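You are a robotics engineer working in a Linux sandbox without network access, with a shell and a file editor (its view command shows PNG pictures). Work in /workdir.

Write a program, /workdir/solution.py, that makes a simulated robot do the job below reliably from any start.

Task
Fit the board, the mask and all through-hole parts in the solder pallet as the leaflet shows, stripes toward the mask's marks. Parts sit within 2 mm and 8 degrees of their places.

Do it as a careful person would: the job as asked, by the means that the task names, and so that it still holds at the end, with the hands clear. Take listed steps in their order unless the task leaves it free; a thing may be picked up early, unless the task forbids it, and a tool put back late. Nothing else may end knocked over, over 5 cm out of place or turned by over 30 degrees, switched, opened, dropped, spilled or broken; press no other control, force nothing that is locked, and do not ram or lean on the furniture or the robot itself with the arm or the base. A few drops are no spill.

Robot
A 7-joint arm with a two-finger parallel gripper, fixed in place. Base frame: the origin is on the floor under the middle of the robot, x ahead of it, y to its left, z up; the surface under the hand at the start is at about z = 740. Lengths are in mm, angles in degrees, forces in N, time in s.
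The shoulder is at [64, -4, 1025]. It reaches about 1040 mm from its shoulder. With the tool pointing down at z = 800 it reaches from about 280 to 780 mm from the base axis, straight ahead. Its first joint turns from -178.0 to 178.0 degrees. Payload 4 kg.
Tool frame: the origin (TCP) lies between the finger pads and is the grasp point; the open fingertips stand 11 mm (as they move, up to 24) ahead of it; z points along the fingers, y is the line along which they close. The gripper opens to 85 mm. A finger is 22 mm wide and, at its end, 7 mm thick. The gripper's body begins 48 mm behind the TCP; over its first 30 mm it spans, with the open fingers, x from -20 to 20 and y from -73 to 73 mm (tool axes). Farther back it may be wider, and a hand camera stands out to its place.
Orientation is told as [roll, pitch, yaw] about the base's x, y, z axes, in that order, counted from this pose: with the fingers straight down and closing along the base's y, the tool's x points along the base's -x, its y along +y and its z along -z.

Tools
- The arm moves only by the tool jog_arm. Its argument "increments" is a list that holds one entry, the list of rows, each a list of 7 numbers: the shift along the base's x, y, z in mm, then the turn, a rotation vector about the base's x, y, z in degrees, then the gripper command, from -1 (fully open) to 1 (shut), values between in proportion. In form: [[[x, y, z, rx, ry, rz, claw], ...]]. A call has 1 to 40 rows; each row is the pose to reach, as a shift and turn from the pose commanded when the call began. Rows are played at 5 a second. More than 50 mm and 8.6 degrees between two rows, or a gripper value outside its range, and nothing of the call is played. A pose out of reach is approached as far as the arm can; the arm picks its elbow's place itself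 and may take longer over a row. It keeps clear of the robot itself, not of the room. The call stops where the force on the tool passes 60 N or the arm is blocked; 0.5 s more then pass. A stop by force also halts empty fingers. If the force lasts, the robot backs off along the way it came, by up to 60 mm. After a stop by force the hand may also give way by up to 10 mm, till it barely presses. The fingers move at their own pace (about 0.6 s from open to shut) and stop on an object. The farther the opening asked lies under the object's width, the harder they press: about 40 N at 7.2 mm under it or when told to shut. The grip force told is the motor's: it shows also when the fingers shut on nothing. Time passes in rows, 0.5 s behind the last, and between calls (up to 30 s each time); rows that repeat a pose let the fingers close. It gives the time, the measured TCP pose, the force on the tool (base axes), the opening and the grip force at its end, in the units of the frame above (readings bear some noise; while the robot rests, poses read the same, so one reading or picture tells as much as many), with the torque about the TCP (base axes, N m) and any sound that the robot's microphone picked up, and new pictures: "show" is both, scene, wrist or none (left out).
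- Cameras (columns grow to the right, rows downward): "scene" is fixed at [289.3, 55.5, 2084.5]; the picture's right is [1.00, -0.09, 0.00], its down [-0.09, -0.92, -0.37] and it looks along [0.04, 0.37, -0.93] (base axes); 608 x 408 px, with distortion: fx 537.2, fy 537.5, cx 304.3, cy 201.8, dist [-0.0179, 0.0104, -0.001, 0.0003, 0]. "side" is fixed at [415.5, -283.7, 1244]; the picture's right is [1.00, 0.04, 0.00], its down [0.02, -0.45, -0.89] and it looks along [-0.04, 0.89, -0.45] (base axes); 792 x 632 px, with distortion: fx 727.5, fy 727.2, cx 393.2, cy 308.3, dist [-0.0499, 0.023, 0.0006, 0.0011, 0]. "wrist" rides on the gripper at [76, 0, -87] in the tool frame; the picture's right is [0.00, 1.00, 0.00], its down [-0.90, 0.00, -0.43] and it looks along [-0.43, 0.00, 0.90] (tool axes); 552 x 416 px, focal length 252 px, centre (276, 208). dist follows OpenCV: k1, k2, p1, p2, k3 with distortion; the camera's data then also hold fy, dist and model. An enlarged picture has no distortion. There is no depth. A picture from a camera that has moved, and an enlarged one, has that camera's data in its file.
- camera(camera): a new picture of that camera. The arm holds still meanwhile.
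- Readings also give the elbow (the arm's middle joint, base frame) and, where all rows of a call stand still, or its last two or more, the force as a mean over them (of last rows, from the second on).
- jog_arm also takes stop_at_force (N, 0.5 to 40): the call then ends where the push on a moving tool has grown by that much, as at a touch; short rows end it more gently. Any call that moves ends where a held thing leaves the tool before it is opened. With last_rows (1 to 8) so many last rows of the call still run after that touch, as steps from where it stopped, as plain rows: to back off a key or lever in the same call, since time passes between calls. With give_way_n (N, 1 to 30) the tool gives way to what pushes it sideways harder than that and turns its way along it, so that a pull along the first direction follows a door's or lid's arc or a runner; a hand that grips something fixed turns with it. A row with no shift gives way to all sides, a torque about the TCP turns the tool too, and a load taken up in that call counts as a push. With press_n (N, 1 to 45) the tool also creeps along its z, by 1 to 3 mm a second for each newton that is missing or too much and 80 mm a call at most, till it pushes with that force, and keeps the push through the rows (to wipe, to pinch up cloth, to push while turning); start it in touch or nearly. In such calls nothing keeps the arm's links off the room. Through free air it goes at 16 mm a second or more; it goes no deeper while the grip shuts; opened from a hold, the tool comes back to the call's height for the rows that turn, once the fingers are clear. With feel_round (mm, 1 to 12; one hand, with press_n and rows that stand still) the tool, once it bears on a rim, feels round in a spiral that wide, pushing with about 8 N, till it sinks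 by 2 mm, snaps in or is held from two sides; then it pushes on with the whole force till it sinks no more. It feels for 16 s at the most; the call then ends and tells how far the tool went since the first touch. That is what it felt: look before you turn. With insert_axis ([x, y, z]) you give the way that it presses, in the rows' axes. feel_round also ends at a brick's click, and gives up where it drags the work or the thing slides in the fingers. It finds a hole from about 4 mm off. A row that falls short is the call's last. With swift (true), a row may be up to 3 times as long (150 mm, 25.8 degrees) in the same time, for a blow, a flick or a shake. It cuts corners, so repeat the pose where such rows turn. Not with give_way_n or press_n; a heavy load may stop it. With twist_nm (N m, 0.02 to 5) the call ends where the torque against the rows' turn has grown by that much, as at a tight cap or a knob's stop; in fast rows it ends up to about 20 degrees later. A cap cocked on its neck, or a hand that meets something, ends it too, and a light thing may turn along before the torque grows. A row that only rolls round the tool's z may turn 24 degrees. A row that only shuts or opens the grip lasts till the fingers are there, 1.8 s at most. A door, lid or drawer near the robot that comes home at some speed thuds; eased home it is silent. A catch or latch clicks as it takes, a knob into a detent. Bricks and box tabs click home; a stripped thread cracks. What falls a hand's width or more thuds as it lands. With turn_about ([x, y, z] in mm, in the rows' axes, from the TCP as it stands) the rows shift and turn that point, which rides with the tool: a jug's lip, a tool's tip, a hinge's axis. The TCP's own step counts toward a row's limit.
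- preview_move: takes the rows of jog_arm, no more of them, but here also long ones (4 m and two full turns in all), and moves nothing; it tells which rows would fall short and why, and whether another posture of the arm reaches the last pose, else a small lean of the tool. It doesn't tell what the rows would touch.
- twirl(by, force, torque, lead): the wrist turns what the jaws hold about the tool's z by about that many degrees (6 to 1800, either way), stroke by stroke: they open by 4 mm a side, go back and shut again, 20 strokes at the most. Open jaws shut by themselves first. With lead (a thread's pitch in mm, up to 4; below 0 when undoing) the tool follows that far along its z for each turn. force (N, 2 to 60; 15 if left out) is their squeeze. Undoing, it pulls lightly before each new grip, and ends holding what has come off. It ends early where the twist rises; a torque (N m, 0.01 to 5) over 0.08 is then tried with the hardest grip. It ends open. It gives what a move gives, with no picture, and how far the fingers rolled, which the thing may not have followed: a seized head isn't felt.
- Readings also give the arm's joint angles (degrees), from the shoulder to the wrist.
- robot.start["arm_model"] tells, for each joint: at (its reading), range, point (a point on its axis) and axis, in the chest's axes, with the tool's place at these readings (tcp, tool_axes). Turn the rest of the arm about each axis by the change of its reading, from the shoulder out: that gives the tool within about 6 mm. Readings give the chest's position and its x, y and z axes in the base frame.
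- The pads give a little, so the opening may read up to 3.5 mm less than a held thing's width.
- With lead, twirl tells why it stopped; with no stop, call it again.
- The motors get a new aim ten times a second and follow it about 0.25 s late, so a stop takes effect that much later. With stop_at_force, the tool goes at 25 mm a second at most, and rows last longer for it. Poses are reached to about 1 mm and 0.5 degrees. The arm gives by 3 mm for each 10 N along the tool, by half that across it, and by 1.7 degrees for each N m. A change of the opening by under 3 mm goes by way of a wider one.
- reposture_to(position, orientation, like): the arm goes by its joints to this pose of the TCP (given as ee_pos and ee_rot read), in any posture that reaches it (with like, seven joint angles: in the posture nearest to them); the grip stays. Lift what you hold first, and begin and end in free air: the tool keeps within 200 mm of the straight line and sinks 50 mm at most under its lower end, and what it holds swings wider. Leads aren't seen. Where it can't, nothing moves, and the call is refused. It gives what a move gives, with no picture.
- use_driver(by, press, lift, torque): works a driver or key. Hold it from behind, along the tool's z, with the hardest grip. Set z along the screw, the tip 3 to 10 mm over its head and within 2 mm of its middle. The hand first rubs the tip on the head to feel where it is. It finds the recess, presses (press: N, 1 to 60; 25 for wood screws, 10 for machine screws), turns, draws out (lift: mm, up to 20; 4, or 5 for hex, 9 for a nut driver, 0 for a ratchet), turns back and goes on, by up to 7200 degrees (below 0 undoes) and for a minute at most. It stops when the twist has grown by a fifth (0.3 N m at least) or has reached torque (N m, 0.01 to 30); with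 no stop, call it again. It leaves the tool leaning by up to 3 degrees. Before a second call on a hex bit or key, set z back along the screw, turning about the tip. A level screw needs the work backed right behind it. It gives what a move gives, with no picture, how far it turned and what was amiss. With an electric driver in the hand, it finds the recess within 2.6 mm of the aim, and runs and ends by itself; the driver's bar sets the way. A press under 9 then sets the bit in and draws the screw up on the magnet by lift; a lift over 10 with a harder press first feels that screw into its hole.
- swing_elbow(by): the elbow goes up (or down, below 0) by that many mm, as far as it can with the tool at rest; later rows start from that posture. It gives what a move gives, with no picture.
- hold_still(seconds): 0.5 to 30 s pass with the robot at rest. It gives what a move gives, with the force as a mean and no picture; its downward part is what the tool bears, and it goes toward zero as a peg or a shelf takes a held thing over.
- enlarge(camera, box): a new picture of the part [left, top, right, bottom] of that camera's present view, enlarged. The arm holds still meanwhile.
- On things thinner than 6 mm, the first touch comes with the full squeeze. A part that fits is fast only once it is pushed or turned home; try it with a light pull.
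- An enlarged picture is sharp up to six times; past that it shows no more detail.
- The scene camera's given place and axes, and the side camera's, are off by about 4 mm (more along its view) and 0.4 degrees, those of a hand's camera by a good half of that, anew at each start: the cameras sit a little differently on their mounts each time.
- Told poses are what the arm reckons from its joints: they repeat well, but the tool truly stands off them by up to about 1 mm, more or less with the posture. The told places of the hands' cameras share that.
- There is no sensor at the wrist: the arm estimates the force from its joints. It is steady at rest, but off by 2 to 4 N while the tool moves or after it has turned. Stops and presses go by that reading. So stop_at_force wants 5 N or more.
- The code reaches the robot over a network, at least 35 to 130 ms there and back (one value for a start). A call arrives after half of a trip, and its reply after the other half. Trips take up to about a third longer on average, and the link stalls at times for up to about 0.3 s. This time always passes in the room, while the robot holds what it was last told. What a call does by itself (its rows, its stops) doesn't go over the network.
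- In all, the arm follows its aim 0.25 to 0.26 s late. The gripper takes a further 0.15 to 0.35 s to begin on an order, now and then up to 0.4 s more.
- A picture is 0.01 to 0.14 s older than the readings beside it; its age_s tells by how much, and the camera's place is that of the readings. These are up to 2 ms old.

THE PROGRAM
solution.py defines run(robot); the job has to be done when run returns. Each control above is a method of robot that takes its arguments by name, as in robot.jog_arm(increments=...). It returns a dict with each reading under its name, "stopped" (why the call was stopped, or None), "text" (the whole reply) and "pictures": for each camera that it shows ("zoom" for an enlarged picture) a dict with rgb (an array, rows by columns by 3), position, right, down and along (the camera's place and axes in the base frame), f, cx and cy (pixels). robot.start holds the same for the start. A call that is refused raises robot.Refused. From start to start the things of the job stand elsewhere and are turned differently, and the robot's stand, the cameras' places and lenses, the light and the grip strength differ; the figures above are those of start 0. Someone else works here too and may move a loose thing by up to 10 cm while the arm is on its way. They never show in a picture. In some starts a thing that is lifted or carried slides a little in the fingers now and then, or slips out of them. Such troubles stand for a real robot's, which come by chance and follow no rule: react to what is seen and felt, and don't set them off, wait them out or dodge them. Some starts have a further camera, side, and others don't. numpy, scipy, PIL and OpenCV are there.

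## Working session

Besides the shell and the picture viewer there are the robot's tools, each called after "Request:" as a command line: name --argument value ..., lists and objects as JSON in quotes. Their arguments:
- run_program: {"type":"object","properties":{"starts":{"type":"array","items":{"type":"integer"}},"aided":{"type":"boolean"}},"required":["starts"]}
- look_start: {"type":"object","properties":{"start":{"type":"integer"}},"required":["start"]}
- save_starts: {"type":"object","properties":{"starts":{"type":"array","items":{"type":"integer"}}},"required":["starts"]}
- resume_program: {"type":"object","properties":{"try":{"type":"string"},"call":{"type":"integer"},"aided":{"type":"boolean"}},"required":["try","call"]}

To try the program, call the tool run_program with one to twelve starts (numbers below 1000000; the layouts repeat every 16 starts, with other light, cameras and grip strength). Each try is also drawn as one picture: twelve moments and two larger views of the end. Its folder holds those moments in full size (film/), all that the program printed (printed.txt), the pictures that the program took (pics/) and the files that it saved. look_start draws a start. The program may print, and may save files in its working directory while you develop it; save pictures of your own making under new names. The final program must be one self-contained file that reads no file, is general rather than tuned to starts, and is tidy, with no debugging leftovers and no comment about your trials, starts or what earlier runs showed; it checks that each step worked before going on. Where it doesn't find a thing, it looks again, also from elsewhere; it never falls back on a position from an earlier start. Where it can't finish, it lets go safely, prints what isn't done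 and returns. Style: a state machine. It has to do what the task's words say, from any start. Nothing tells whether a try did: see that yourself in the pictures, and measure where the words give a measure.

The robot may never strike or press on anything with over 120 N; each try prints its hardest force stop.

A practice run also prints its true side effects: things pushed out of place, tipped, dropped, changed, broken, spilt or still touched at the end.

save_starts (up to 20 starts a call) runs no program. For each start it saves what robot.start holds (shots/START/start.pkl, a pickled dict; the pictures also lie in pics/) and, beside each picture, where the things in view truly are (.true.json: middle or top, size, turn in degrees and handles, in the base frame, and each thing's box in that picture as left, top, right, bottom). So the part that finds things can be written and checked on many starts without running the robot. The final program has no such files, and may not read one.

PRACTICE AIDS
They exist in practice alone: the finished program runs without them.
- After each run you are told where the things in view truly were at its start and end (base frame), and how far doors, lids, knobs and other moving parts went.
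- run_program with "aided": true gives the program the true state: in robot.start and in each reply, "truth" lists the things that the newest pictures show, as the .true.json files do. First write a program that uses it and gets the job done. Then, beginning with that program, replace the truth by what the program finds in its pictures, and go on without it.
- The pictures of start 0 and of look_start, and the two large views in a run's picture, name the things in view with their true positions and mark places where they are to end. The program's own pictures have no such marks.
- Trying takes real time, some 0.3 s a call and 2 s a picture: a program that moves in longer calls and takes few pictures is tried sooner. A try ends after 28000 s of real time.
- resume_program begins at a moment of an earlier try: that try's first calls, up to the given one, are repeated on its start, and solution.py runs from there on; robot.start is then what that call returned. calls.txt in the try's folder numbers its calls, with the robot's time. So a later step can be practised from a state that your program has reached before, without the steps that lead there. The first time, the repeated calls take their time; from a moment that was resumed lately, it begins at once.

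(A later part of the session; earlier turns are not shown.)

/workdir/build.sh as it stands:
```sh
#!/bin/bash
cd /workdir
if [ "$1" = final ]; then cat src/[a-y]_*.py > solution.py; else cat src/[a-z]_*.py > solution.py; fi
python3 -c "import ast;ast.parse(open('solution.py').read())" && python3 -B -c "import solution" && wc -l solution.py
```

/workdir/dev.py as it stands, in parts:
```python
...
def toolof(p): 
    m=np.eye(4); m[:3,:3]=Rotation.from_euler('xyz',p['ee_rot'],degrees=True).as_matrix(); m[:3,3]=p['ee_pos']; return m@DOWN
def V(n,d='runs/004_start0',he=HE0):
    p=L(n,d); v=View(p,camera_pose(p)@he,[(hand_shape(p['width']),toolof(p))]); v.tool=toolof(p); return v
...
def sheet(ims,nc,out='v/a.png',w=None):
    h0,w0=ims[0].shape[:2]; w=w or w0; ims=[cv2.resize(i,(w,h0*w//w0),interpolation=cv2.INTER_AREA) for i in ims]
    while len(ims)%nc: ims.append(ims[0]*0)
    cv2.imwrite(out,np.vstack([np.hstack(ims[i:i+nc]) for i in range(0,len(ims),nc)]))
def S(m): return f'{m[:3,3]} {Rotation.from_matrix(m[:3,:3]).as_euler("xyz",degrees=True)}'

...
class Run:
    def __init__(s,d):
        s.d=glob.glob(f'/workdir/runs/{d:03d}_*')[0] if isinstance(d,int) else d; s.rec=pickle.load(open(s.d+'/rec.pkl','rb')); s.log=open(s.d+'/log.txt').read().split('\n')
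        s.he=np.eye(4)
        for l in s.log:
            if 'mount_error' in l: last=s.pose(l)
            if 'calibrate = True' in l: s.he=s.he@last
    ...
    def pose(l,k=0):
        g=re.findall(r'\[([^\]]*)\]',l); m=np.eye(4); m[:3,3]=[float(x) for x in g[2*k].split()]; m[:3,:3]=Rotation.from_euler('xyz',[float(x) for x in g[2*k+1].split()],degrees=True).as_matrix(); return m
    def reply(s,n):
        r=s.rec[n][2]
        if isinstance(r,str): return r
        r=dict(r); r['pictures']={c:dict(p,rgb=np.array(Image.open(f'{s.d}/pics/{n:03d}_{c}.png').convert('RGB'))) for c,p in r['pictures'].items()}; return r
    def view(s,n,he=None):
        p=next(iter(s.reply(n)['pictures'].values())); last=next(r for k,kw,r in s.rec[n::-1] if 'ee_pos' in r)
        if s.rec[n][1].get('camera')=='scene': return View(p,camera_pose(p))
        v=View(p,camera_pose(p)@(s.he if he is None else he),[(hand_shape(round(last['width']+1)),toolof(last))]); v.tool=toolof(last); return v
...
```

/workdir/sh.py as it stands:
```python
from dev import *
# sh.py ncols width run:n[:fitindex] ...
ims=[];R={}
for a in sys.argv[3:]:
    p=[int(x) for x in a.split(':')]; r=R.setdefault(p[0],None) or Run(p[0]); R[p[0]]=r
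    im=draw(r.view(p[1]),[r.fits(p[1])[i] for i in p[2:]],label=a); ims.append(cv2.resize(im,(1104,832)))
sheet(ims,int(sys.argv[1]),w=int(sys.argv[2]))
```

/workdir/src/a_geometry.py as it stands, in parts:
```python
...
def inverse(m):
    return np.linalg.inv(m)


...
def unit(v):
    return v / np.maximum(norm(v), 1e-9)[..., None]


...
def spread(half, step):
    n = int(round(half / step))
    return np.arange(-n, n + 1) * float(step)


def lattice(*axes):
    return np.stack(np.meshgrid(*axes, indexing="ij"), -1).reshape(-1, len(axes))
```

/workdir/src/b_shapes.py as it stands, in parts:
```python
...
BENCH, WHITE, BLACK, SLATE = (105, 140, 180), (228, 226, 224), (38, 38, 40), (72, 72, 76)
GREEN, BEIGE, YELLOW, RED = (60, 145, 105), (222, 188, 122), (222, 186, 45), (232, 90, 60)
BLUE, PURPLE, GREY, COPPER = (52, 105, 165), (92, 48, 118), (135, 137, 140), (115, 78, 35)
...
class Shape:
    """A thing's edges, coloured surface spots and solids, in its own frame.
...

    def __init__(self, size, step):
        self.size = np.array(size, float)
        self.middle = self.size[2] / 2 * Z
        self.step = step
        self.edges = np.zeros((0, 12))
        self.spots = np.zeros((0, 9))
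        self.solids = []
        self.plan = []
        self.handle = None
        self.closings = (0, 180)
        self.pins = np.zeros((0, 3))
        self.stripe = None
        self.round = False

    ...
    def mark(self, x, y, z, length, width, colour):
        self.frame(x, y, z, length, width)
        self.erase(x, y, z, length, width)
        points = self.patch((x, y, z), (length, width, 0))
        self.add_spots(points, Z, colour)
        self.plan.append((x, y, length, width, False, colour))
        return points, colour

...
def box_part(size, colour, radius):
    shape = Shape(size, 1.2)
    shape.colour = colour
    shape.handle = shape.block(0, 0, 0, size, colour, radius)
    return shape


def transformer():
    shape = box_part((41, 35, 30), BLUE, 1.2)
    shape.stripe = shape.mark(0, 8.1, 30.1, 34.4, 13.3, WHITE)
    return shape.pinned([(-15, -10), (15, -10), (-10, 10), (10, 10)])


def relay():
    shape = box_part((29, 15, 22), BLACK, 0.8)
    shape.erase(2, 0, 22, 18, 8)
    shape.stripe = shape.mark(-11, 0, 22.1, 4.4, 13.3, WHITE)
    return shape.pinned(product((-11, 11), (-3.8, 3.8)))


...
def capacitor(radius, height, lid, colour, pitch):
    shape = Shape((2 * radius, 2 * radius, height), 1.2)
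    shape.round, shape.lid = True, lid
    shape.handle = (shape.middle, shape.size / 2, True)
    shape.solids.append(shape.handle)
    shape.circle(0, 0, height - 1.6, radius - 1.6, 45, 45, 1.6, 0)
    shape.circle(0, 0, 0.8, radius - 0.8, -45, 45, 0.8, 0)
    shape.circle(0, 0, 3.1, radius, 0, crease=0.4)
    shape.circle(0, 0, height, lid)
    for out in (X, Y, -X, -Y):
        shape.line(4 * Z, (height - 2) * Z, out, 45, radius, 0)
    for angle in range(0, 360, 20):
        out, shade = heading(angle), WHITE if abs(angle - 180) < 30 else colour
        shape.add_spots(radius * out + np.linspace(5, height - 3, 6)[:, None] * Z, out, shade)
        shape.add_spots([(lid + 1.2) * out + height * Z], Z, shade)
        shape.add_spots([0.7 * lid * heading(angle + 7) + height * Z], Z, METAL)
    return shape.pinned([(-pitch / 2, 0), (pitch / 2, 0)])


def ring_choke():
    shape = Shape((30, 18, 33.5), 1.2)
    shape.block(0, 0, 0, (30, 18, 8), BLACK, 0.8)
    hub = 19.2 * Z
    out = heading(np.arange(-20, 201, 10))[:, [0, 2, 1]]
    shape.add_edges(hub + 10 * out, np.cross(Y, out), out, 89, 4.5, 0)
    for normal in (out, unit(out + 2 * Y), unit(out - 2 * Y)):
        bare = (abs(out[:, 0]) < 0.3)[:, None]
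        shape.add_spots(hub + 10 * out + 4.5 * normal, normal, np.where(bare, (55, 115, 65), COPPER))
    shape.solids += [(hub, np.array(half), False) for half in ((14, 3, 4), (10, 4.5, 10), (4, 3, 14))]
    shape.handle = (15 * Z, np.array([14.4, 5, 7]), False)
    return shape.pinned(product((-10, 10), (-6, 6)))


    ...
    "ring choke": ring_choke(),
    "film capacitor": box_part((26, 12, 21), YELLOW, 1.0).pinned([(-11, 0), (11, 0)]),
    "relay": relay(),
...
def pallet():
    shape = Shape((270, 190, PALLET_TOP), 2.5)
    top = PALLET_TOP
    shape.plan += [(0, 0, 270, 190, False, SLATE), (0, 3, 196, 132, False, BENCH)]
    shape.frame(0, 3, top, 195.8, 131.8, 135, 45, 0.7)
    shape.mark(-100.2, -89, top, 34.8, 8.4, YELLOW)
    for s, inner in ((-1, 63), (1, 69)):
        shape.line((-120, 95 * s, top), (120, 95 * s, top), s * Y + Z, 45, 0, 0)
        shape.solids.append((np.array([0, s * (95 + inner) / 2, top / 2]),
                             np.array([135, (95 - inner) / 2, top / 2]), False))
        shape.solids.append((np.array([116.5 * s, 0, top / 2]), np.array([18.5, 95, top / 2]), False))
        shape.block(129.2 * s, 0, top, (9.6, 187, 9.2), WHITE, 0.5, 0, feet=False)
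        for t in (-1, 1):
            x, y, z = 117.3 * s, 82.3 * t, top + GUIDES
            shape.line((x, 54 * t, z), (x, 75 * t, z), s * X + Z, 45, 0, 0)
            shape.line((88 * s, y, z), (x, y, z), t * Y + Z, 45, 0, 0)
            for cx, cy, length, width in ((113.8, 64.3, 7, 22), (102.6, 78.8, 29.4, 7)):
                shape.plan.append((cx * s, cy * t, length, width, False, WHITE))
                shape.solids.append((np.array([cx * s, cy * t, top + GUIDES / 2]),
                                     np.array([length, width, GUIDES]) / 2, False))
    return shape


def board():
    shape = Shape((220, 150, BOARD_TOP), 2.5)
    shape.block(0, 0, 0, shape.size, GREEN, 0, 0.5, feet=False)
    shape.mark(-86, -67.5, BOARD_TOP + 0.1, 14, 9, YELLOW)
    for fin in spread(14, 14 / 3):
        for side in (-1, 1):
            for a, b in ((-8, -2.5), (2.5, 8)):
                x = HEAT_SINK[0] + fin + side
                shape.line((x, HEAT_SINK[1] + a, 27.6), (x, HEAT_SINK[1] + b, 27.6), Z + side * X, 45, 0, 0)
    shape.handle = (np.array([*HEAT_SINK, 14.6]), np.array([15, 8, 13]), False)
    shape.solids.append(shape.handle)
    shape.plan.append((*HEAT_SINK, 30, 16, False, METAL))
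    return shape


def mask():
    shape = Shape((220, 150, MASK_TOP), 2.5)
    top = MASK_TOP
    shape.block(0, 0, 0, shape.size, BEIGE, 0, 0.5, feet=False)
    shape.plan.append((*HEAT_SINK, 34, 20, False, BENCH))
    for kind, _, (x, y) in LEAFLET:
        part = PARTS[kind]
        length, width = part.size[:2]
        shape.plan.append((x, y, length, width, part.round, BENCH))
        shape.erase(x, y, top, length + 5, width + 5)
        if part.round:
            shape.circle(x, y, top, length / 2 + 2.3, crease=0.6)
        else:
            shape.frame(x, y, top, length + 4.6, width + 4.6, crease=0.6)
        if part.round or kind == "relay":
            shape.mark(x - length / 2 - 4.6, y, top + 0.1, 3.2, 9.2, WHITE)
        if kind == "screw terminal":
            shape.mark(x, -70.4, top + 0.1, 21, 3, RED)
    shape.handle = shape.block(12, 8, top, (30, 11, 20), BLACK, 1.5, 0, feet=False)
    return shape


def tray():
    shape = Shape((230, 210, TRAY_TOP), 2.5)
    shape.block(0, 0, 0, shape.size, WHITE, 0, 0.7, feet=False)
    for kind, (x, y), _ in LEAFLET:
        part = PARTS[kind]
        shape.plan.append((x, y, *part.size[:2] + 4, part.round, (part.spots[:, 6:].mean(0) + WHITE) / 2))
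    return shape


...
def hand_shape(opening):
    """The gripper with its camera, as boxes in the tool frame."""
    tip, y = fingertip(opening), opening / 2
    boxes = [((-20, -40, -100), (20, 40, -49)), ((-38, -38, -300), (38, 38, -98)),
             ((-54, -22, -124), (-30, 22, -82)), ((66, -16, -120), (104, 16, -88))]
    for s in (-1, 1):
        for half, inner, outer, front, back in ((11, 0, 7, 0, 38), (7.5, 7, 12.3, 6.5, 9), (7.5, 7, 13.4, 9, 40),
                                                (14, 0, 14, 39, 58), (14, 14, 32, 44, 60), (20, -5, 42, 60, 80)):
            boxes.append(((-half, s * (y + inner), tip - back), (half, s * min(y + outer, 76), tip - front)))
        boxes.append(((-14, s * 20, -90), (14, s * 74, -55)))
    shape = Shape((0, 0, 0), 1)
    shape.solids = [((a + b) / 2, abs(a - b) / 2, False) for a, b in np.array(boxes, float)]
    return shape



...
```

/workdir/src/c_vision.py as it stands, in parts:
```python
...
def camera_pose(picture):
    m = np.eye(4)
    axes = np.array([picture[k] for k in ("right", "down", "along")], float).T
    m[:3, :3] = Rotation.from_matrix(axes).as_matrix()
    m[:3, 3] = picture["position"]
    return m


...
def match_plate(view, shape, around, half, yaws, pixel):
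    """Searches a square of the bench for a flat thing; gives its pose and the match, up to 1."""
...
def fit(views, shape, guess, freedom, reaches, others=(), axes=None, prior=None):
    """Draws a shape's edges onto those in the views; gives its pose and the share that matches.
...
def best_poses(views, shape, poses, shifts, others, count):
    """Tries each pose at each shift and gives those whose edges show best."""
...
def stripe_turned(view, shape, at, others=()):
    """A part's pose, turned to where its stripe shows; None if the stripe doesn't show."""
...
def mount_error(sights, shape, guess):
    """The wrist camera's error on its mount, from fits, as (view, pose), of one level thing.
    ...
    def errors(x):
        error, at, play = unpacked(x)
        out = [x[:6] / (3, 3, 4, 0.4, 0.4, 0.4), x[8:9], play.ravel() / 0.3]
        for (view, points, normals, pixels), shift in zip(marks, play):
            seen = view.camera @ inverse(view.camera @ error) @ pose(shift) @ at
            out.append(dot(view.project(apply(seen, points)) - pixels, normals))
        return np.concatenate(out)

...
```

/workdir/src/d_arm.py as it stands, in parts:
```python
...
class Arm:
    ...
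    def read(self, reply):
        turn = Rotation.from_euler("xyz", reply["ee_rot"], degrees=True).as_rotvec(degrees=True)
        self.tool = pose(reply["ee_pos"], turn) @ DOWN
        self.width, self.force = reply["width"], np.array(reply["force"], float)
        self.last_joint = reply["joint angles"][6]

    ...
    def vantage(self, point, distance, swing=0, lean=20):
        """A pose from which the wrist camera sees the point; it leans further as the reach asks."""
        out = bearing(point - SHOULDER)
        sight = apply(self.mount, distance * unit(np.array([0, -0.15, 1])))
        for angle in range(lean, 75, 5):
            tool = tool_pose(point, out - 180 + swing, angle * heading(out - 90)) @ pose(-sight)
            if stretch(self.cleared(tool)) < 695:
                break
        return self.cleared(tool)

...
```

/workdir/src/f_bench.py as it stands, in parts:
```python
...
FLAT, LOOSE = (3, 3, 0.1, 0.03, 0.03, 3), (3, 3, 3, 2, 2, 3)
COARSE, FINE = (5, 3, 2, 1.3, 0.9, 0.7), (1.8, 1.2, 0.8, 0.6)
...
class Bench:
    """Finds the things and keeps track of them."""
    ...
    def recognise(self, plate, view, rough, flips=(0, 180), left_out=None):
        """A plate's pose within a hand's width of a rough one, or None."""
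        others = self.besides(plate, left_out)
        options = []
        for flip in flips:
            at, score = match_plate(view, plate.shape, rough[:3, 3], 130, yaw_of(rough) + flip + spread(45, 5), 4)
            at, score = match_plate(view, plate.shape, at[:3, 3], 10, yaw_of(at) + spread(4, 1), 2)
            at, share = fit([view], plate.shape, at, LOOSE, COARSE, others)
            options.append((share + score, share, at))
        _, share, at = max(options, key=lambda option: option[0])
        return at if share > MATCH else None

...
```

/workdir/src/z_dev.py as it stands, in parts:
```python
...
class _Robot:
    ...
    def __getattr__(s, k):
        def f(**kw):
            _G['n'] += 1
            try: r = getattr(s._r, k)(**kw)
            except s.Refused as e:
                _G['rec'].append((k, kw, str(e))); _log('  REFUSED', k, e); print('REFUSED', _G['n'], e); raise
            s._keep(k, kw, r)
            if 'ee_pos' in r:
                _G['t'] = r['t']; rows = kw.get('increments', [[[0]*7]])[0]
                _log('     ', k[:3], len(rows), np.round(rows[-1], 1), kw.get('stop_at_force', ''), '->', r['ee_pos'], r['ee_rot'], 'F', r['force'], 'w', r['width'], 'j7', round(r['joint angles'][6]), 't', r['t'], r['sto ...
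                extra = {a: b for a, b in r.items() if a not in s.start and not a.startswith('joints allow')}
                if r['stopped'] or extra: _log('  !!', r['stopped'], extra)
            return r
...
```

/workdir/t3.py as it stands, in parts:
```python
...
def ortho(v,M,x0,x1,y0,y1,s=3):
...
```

View /workdir/v/a.png

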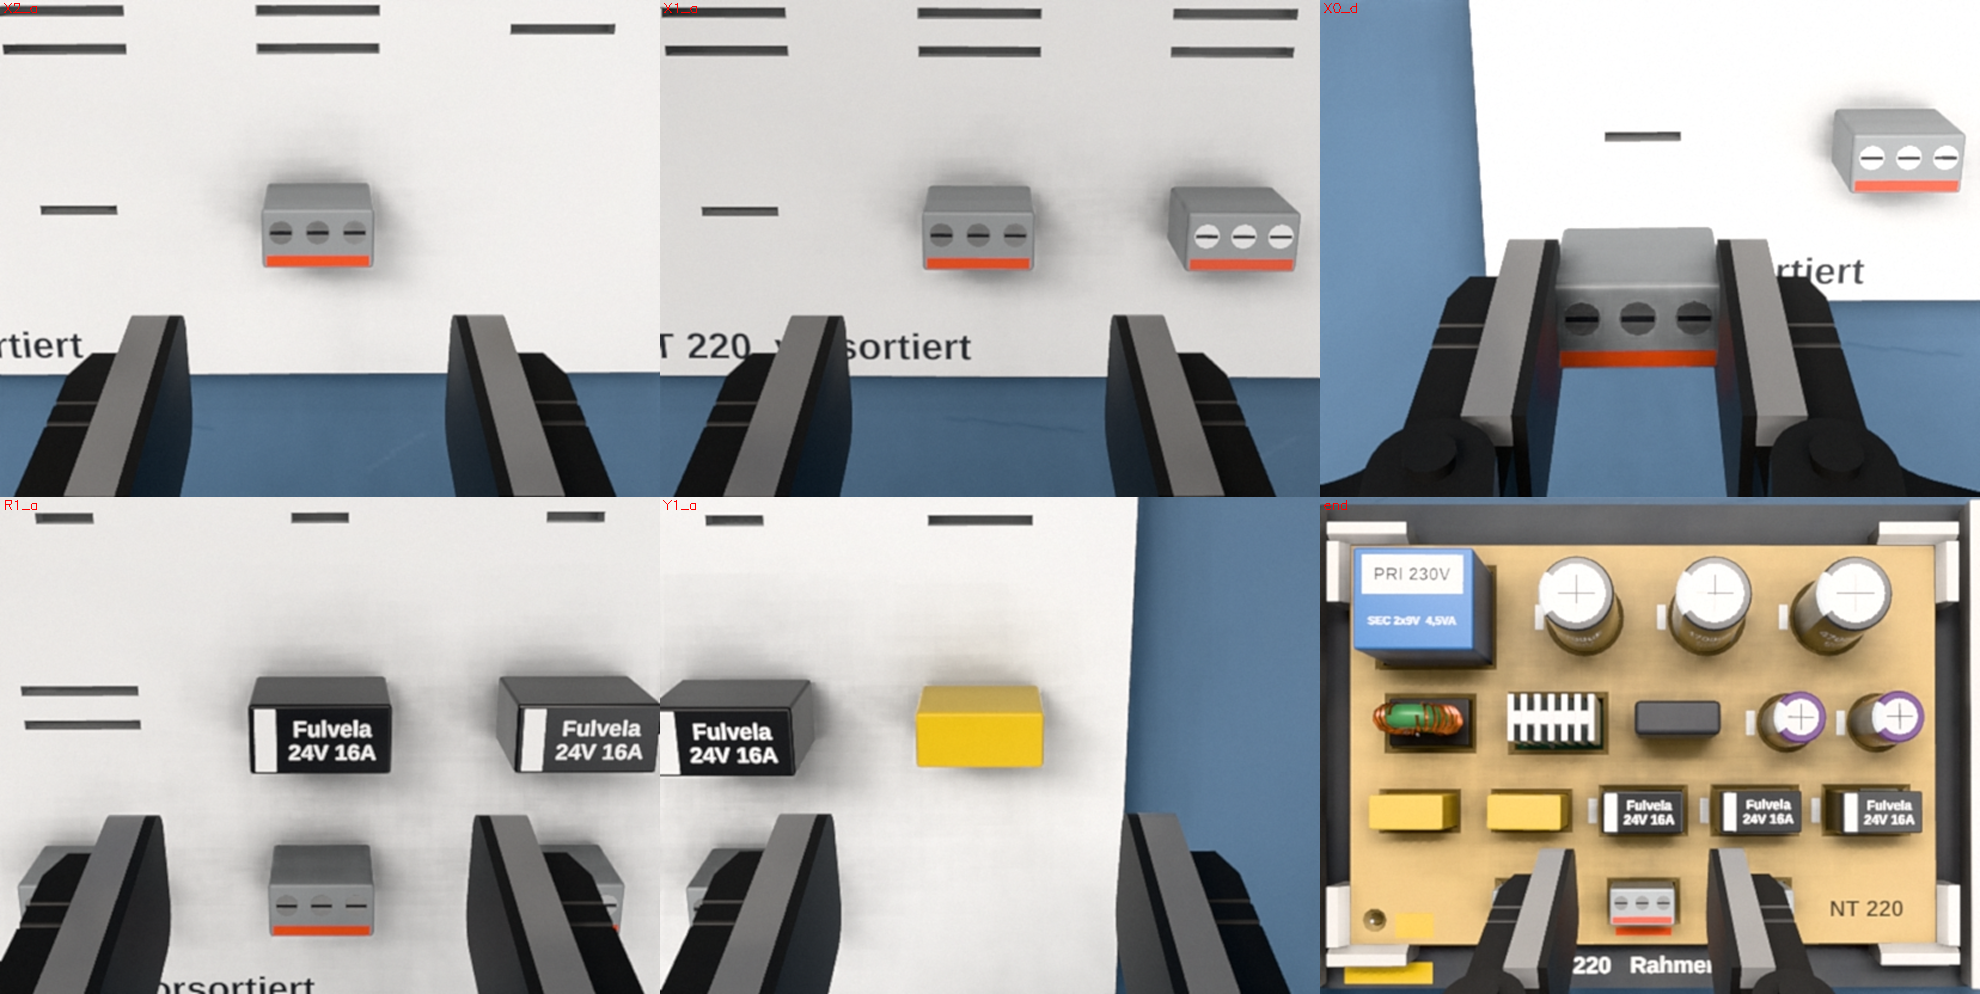

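```bash
cd /workdir && ls runs/006_start1/pics | grep png | head -12 | tr '\n' ' '; python3 - <<'E'
s=open('/workdir/dev.py').read()
s=s.replace("        s.he=np.eye(4)\n","        s.he=np.eye(4); files=sorted([f for f in glob.glob(s.d+'/pics/*.png') if not os.path.basename(f).startswith('000_')],key=lambda f:int(os.path.basename(f).split('_')[0])); calls=[n for n,(k,kw,r) in enumerate(s.rec) if n and not isinstance(r,str) and r['pictures']]; assert len(files)==len(calls),(len(files),len(calls)); s.files=dict(zip(calls,files))\n")
s=s.replace("Image.open(f'{s.d}/pics/{n:03d}_{c}.png')","Image.open(s.files[n] if n else f'{s.d}/pics/000_{c}.png')")
open('/workdir/dev.py','w').write(s)
E
python3 sh.py 3 660 6:4:0 6:4:1 6:11:0
```

```text
000_scene.png 000_side.png 000_wrist.png 001_zoom.png 005_wrist.png 008_wrist.png 012_wrist.png 015_wrist.png 017_wrist.png 020_zoom.png 023_wrist.png 025_wrist.png 
```

View /workdir/v/a.png

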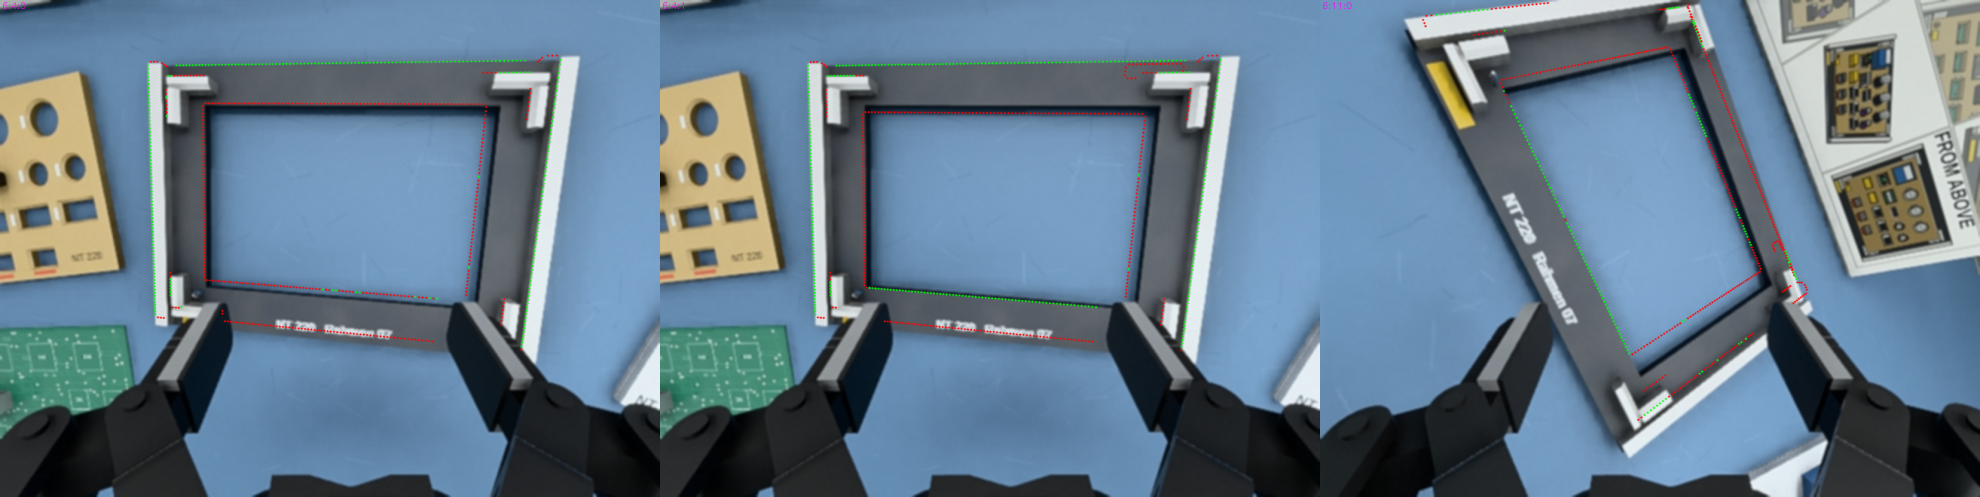

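```bash
cd /workdir && python3 - <<'E'
from dev import *
for s in range(16):
    d=pickle.load(open(f'shots/{s}/start.pkl','rb')); p=d['pictures']['wrist']; m=inverse(toolof(d))@camera_pose(p)
    th=json.load(open(f'shots/{s}/pics/000_side.true.json'))['things']
    print(s,m[:3,3],m[:3,2],p['f'],[tuple(map(int,t['size'])) for t in th[:4]],th[0]['foot_top_z'])
r=Run(6); print(r.rec[4][2]['pictures'], r.rec[3][2]['text'])
E
```

```text
0 [ 75.65  -0.05 -86.27] [-0.43 -0.    0.9 ] 251.7 [(270, 190, 23), (220, 150, 28), (220, 150, 29), (41, 35, 34)] [740.0, 763.0]
1 [ 75.8    0.25 -86.7 ] [-0.43  0.    0.9 ] 251.7 [(270, 190, 23), (220, 150, 28), (220, 150, 29), (41, 35, 34)] [740.0, 763.0]
2 [ 75.85   0.35 -86.43] [-0.43 -0.    0.9 ] 251.7 [(270, 190, 23), (220, 150, 28), (220, 150, 29), (41, 35, 34)] [740.0, 763.0]
3 [ 76.15   0.15 -86.67] [-0.43 -0.    0.9 ] 251.7 [(270, 190, 23), (220, 150, 28), (220, 150, 29), (41, 35, 34)] [740.0, 763.0]
4 [ 75.8   0.  -87.1] [-0.43  0.    0.9 ] 251.7 [(270, 190, 23), (220, 150, 28), (220, 150, 29), (41, 35, 34)] [740.0, 763.0]
5 [ 75.35   0.27 -86.63] [-0.43 -0.    0.9 ] 251.7 [(270, 190, 23), (220, 150, 28), (220, 150, 29), (41, 35, 34)] [740.0, 763.0]
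6 [ 76.2   -0.17 -86.6 ] [-0.43 -0.    0.9 ] 251.7 [(270, 190, 23), (220, 150, 28), (220, 150, 29), (41, 35, 34)] [740.0, 763.0]
7 [ 76.2   0.1 -86.6] [-0.43  0.    0.9 ] 251.7 [(270, 190, 23), (220, 150, 28), (220, 150, 29), (41, 35, 34)] [740.0, 763.0]
8 [ 75.5  -0.1 -86.9] [-0.43 -0.    0.9 ] 251.7 [(270, 190, 23), (220, 150, 28), (220, 150, 29), (41, 35, 34)] [740.0, 763.0]
9 [ 75.4   0.  -86.9] [-0.43 -0.    0.9 ] 251.7 [(270, 190, 23), (220, 150, 28), (220, 150, 29), (41, 35, 34)] [740.0, 763.0]
10 [ 75.9   -0.18 -87.  ] [-0.43  0.    0.9 ] 251.7 [(270, 190, 23), (220, 150, 28), (220, 150, 29), (41, 35, 34)] [740.0, 763.0]
11 [ 75.7   0.1 -86.8] [-0.43  0.    0.9 ] 251.7 [(270, 190, 23), (220, 150, 28), (220, 150, 29), (41, 35, 34)] [740.0, 763.0]
12 [ 75.6  -0.1 -86.8] [-0.43  0.    0.9 ] 251.7 [(270, 190, 23), (220, 150, 28), (220, 150, 29), (41, 35, 34)] [740.0, 763.0]
13 [ 75.9    0.13 -86.6 ] [-0.43  0.    0.9 ] 251.7 [(270, 190, 23), (220, 150, 28), (220, 150, 29), (41, 35, 34)] [740.0, 763.0]
14 [ 75.35  -0.2  -87.13] [-0.43  0.    0.9 ] 251.7 [(270, 190, 23), (220, 150, 28), (220, 150, 29), (41, 35, 34)] [740.0, 763.0]
15 [ 75.8   0.2 -86.7] [-0.43  0.    0.9 ] 251.7 [(270, 190, 23), (220, 150, 28), (220, 150, 29), (41, 35, 34)] [740.0, 763.0]
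{'wrist': {'position': array([373.6, 629.5, 962.5]), 'right': array([ 0.68, -0.72, -0.14]), 'down': array([-0.71, -0.69,  0.12]), 'along': array([-0.18,  0.02, -0.98]), 'f': 251.7, 'cx': 276.0, 'cy': 208.0, 'age_s': 0.044}} t: 8.3
ee_pos: [331.5, 610.2, 857.5]
ee_rot: [-8.2, 18.2, -139.3]
force: [2.4, -0.9, 3.9]
mean force: [2.93, -1.31, 3.59]
torque: [-0.08, 0.41, 0.36]
width: 85.2
grip_force: 0.0
joint angles: [80.4, 47.0, 26.6, 78.7, -30.5, 40.6, -2.4]
elbow: [118.1, 303.9, 1310.1]
joints allow a turn about the tool's z of: [190.0, -240.0]
chest position: [0.0, -0.1, 1024.8]
chest axes: [[1.0, 0.0, 0.0], [0.0, 1.0, 0.0], [0.0, 0.0, 1.0]]
```

View /workdir/v/all_wrist.png

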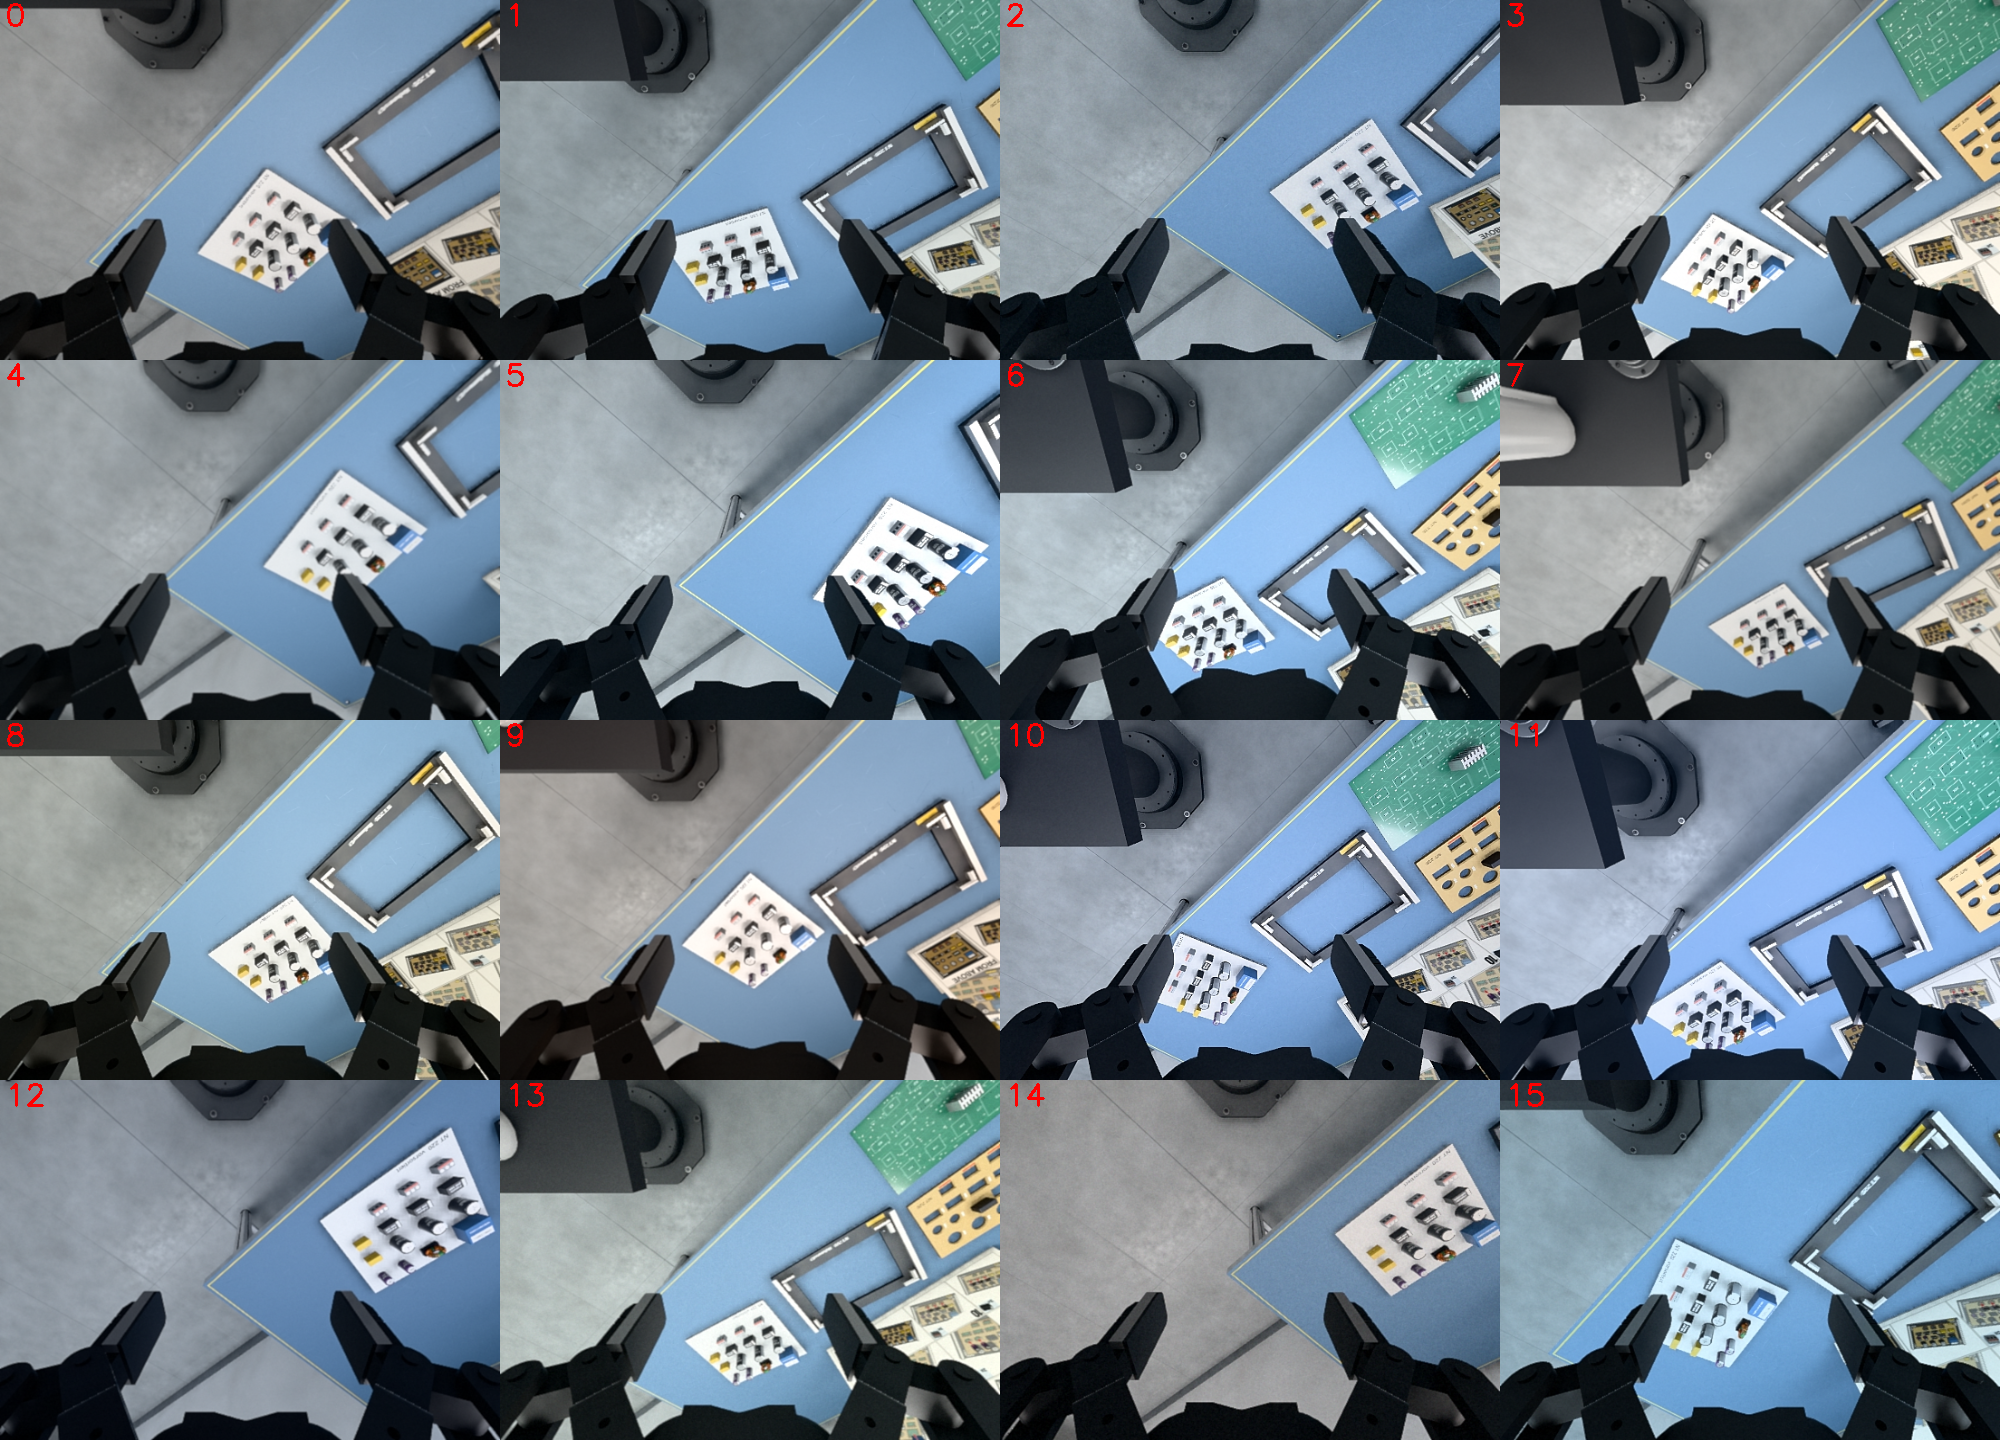

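```bash
cd /workdir && python3 - <<'E'
s=open('src/f_bench.py').read()
s=s.replace('''            at, share = fit([view], plate.shape, at, LOOSE, COARSE, others)
            options.append((share + score, share, at))
''','''            shifts = lattice(spread(9, 1.5), spread(9, 1.5), spread(15, 2.5)) @ (X, Y, unit(view.eye - at[:3, 3]))
            poses = [at @ pose(turn=yaw * Z) for yaw in spread(3, 0.75)]
            at = best_poses([view], plate.shape, poses, shifts, others, 1)[0]
            at, share = fit([view], plate.shape, at, LOOSE, COARSE[2:], others)
            striped = stripe_turned(view, plate.shape, at, others)
            if striped is None or striped is at:
                options.append((share + score, share, at))
''').replace("key=lambda option: option[0])\n        return at if share","key=lambda option: option[0], default=(0, 0, None))\n        return at if share")
s=s.replace("match_plate(view, plate.shape, rough[:3, 3], 130,","match_plate(view, plate.shape, rough[:3, 3], 130,").replace("225","235")
open('src/f_bench.py','w').write(s)
s=open('src/d_arm.py').read()
s=s.replace("[0, -0.15, 1]","[0, -0.26, 1]")
open('src/d_arm.py','w').write(s)
s=open('src/b_shapes.py').read()
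s=s.replace("def __init__(self, size, step):\n        self.size = np.array(size, float)","def __init__(self, size, colour, step):\n        self.size, self.colour = np.array(size, float), colour")
s=s.replace("Shape(size, 1.2)\n    shape.colour = colour\n","Shape(size, colour, 1.2)\n").replace("height), 1.2)","height), colour, 1.2)").replace("33.5), 1.2)","33.5), COPPER, 1.2)")
s=s.replace("PALLET_TOP), 2.5)","PALLET_TOP), SLATE, 2.5)").replace("BOARD_TOP), 2.5)","BOARD_TOP), GREEN, 2.5)").replace("MASK_TOP), 2.5)","MASK_TOP), BEIGE, 2.5)").replace("TRAY_TOP), 2.5)","TRAY_TOP), WHITE, 2.5)").replace("Shape((0, 0, 0), 1)","Shape((0, 0, 0), BLACK, 1)")
s=s.replace("    shape.mark(-100.2, -89, top, 34.8, 8.4, YELLOW)","    shape.stripe = shape.mark(-100.2, -89, top, 34.8, 8.4, YELLOW)")
s=s.replace("    shape.mark(-86, -67.5,","    shape.stripe = shape.mark(-86, -67.5,")
open('src/b_shapes.py','w').write(s)
s=open('src/c_vision.py').read()
s=s.replace("x[:6] / (3, 3, 4, 0.4","x[:6] / (3, 3, 6, 0.4")
open('src/c_vision.py','w').write(s)
s=open('src/z_dev.py').read()
s=s.replace("and not a.startswith('joints allow')","and not a.startswith(('joints allow', 'mean force'))")
open('src/z_dev.py','w').write(s)
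E
cat > t8.py <<'E'
from t3 import *
r=Run(6); b=Bench(None); g=pose((357,656,740),-48*Z); si=[]
for n in (4,6,9,11):
    v=r.view(n); t0=time.time(); m=b.recognise(b.pallet,v,g); print(S(m),fit([v],b.pallet.shape,m,LOOSE,[.7])[1],time.time()-t0); si.append((v,m))
t0=time.time(); e,at,mis=mount_error(si,b.pallet.shape,g); print(S(e),S(at),mis,time.time()-t0)
B=pose((36.53,728.98,741.6),-48.87*Z); M=pose((178.23,857.99,748),-46.73*Z)
sheet([ortho(V('board1',d),B,-115,115,-80,80,4.2),ortho(V('board2',d),B,-115,115,-80,80,4.2),ortho(V('board0',d),B,-115,115,-80,80,4.2),ortho(V('mask0',d),M,-115,115,-80,80,4.2)],2)
E
python3 t8.py
```

```text
[359.02 646.86 743.95] [  0.1    0.13 -49.5 ] 0.9626151345493948 0.8007798194885254
[360.53 649.15 744.67] [ -0.01   0.16 -49.53] 0.9188372970932427 0.8208296298980713
[357.88 653.78 745.48] [  0.25  -0.08 -49.59] 0.9391553328561203 0.6806108951568604
[360.05 649.22 745.72] [  0.17  -0.04 -49.64] 0.9277425005474053 0.679633617401123
[-3.29 -2.23  3.84] [ 0.01 -0.06  0.09] [357.64 651.19 740.52] [  0.     0.   -49.66] 0.3757903432716851 0.0274045467376709
```

View /workdir/v/a.png

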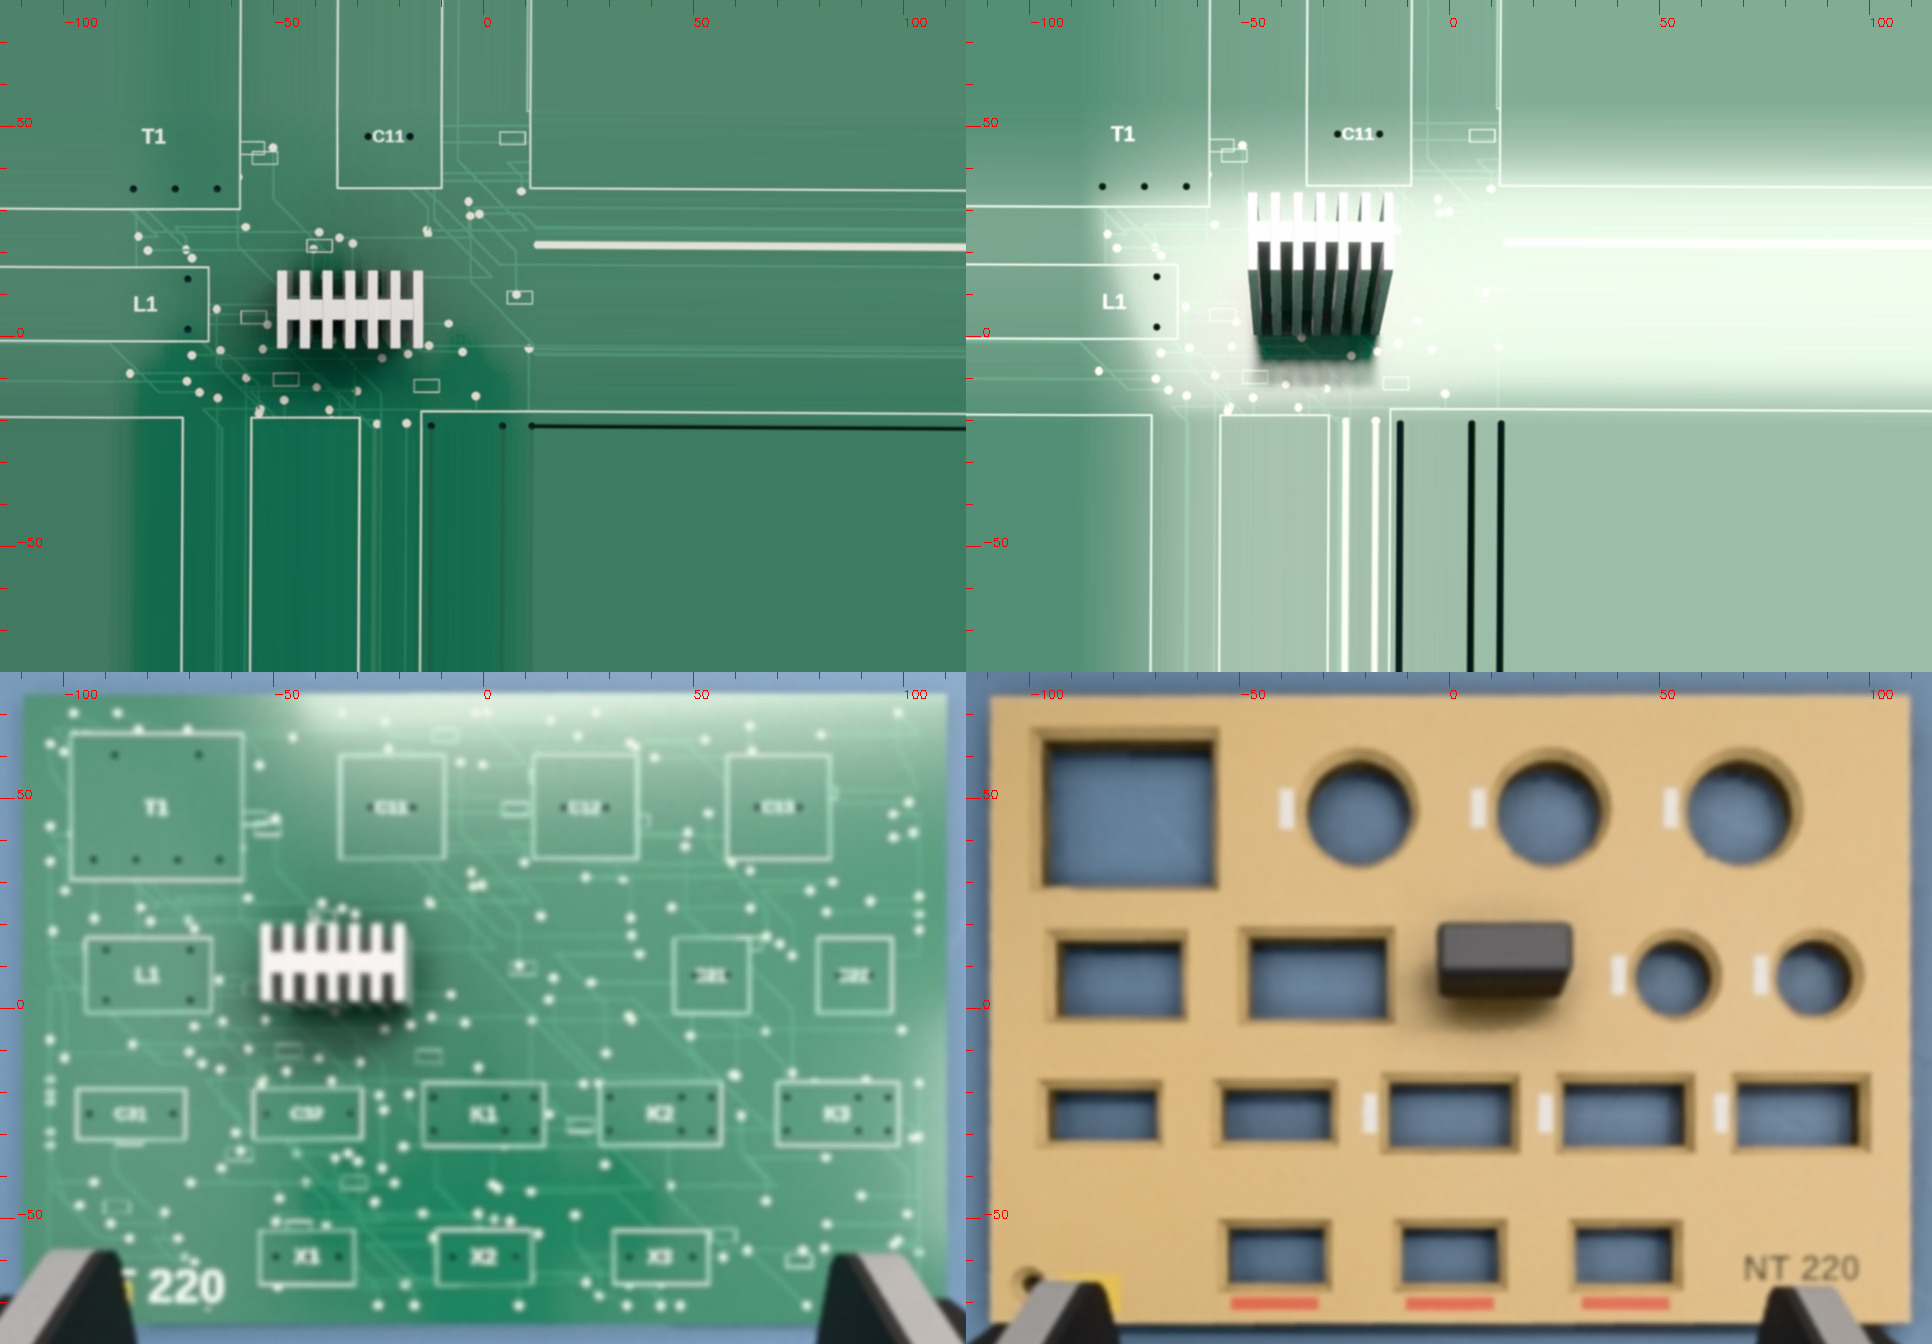

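```bash
cd /workdir && sed -i 's/shape.mark(-86, -67.5, BOARD_TOP + 0.1, 14, 9, YELLOW)/shape.mark(-90, -67.5, BOARD_TOP + 0.1, 13, 9, YELLOW)/; s/\[(-15, -10), (15, -10), (-10, 10), (10, 10)\]/[(-15, -12.5), (15, -12.5), (-10, 12.5), (10, 12.5)]/; s/product((-11, 11), (-3.8, 3.8))/product((-12, 12), (-4, 4))/; s/pinned(\[(-11, 0), (11, 0)\])/pinned([(-10, 0), (10, 0)])/' src/b_shapes.py && ./build.sh
```

```text
1420 solution.py
```

Request:
run_program --starts '[1]' --aided true

```text
start 1: the program ran to its end; ended at 48 s after 21 calls; force stops 0; side effects: none; picture: runs/007_start1/film.png
truly, at the start (base frame, mm): black solder pallet middle [357.0, 650.0, 751.0], turned -50.0 degrees; green power board middle [33.0, 735.0, 754.0], turned -43.0 degrees; beige placing mask middle [167.0, 874.0, 754.0], turned -40.0 degrees; blue transformer middle [572.0, 454.0, 762.0], turned -69.0 degrees; large black capacitor middle [521.0, 435.0, 765.0], turned -69.0 degrees; large black capacitor middle [541.0, 384.0, 765.0], turned -69.0 degrees; large black capacitor middle [560.0, 334.0, 765.0], turned -69.0 degrees; purple capacitor middle [615.0, 342.0, 761.0], turned -69.0 degrees; purple capacitor middle [630.0, 303.0, 761.0], turned -69.0 degrees; upright ring choke middle [596.0, 391.0, 764.0], turned -69.0 degrees; yellow film capacitor middle [579.0, 285.0, 758.0], turned -69.0 degrees; yellow film capacitor middle [540.0, 270.0, 758.0], turned -69.0 degrees; black power relay middle [482.0, 420.0, 758.0], turned -69.0 degrees; black power relay middle [501.0, 369.0, 758.0], turned -69.0 degrees; black power relay middle [521.0, 319.0, 758.0], turned -69.0 degrees; grey screw terminal middle [445.0, 405.0, 757.0], turned -69.0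 degrees
truly, at the end (base frame, mm): black solder pallet middle [357.0, 650.0, 751.0], turned -50.0 degrees; green power board middle [33.0, 735.0, 754.0], turned -43.0 degrees; beige placing mask middle [167.0, 874.0, 754.0], turned -40.0 degrees; blue transformer middle [572.0, 454.0, 762.0], turned -69.0 degrees; large black capacitor middle [521.0, 435.0, 765.0], turned -69.0 degrees; large black capacitor middle [541.0, 384.0, 765.0], turned -69.0 degrees; large black capacitor middle [560.0, 334.0, 765.0], turned -69.0 degrees; purple capacitor middle [615.0, 342.0, 761.0], turned -69.0 degrees; purple capacitor middle [630.0, 303.0, 761.0], turned -69.0 degrees; upright ring choke middle [596.0, 391.0, 764.0], turned -69.0 degrees; yellow film capacitor middle [579.0, 285.0, 758.0], turned -69.0 degrees; yellow film capacitor middle [540.0, 270.0, 758.0], turned -69.0 degrees; black power relay middle [482.0, 420.0, 758.0], turned -69.0 degrees; black power relay middle [501.0, 369.0, 758.0], turned -69.0 degrees; black power relay middle [521.0, 319.0, 758.0], turned -69.0 degrees; grey screw terminal middle [445.0, 405.0, 757.0], turned -69.0 degrees
Not fitted: board, mask, transformer, large capacitor, large capacitor, large capacitor, purple capacitor, purple capacitor, ring choke, film capacitor, film capacitor, relay, relay, relay, screw terminal, screw terminal, screw terminal
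0 locat give_
calls 21 t 48.0 real 40 cpu 6
```

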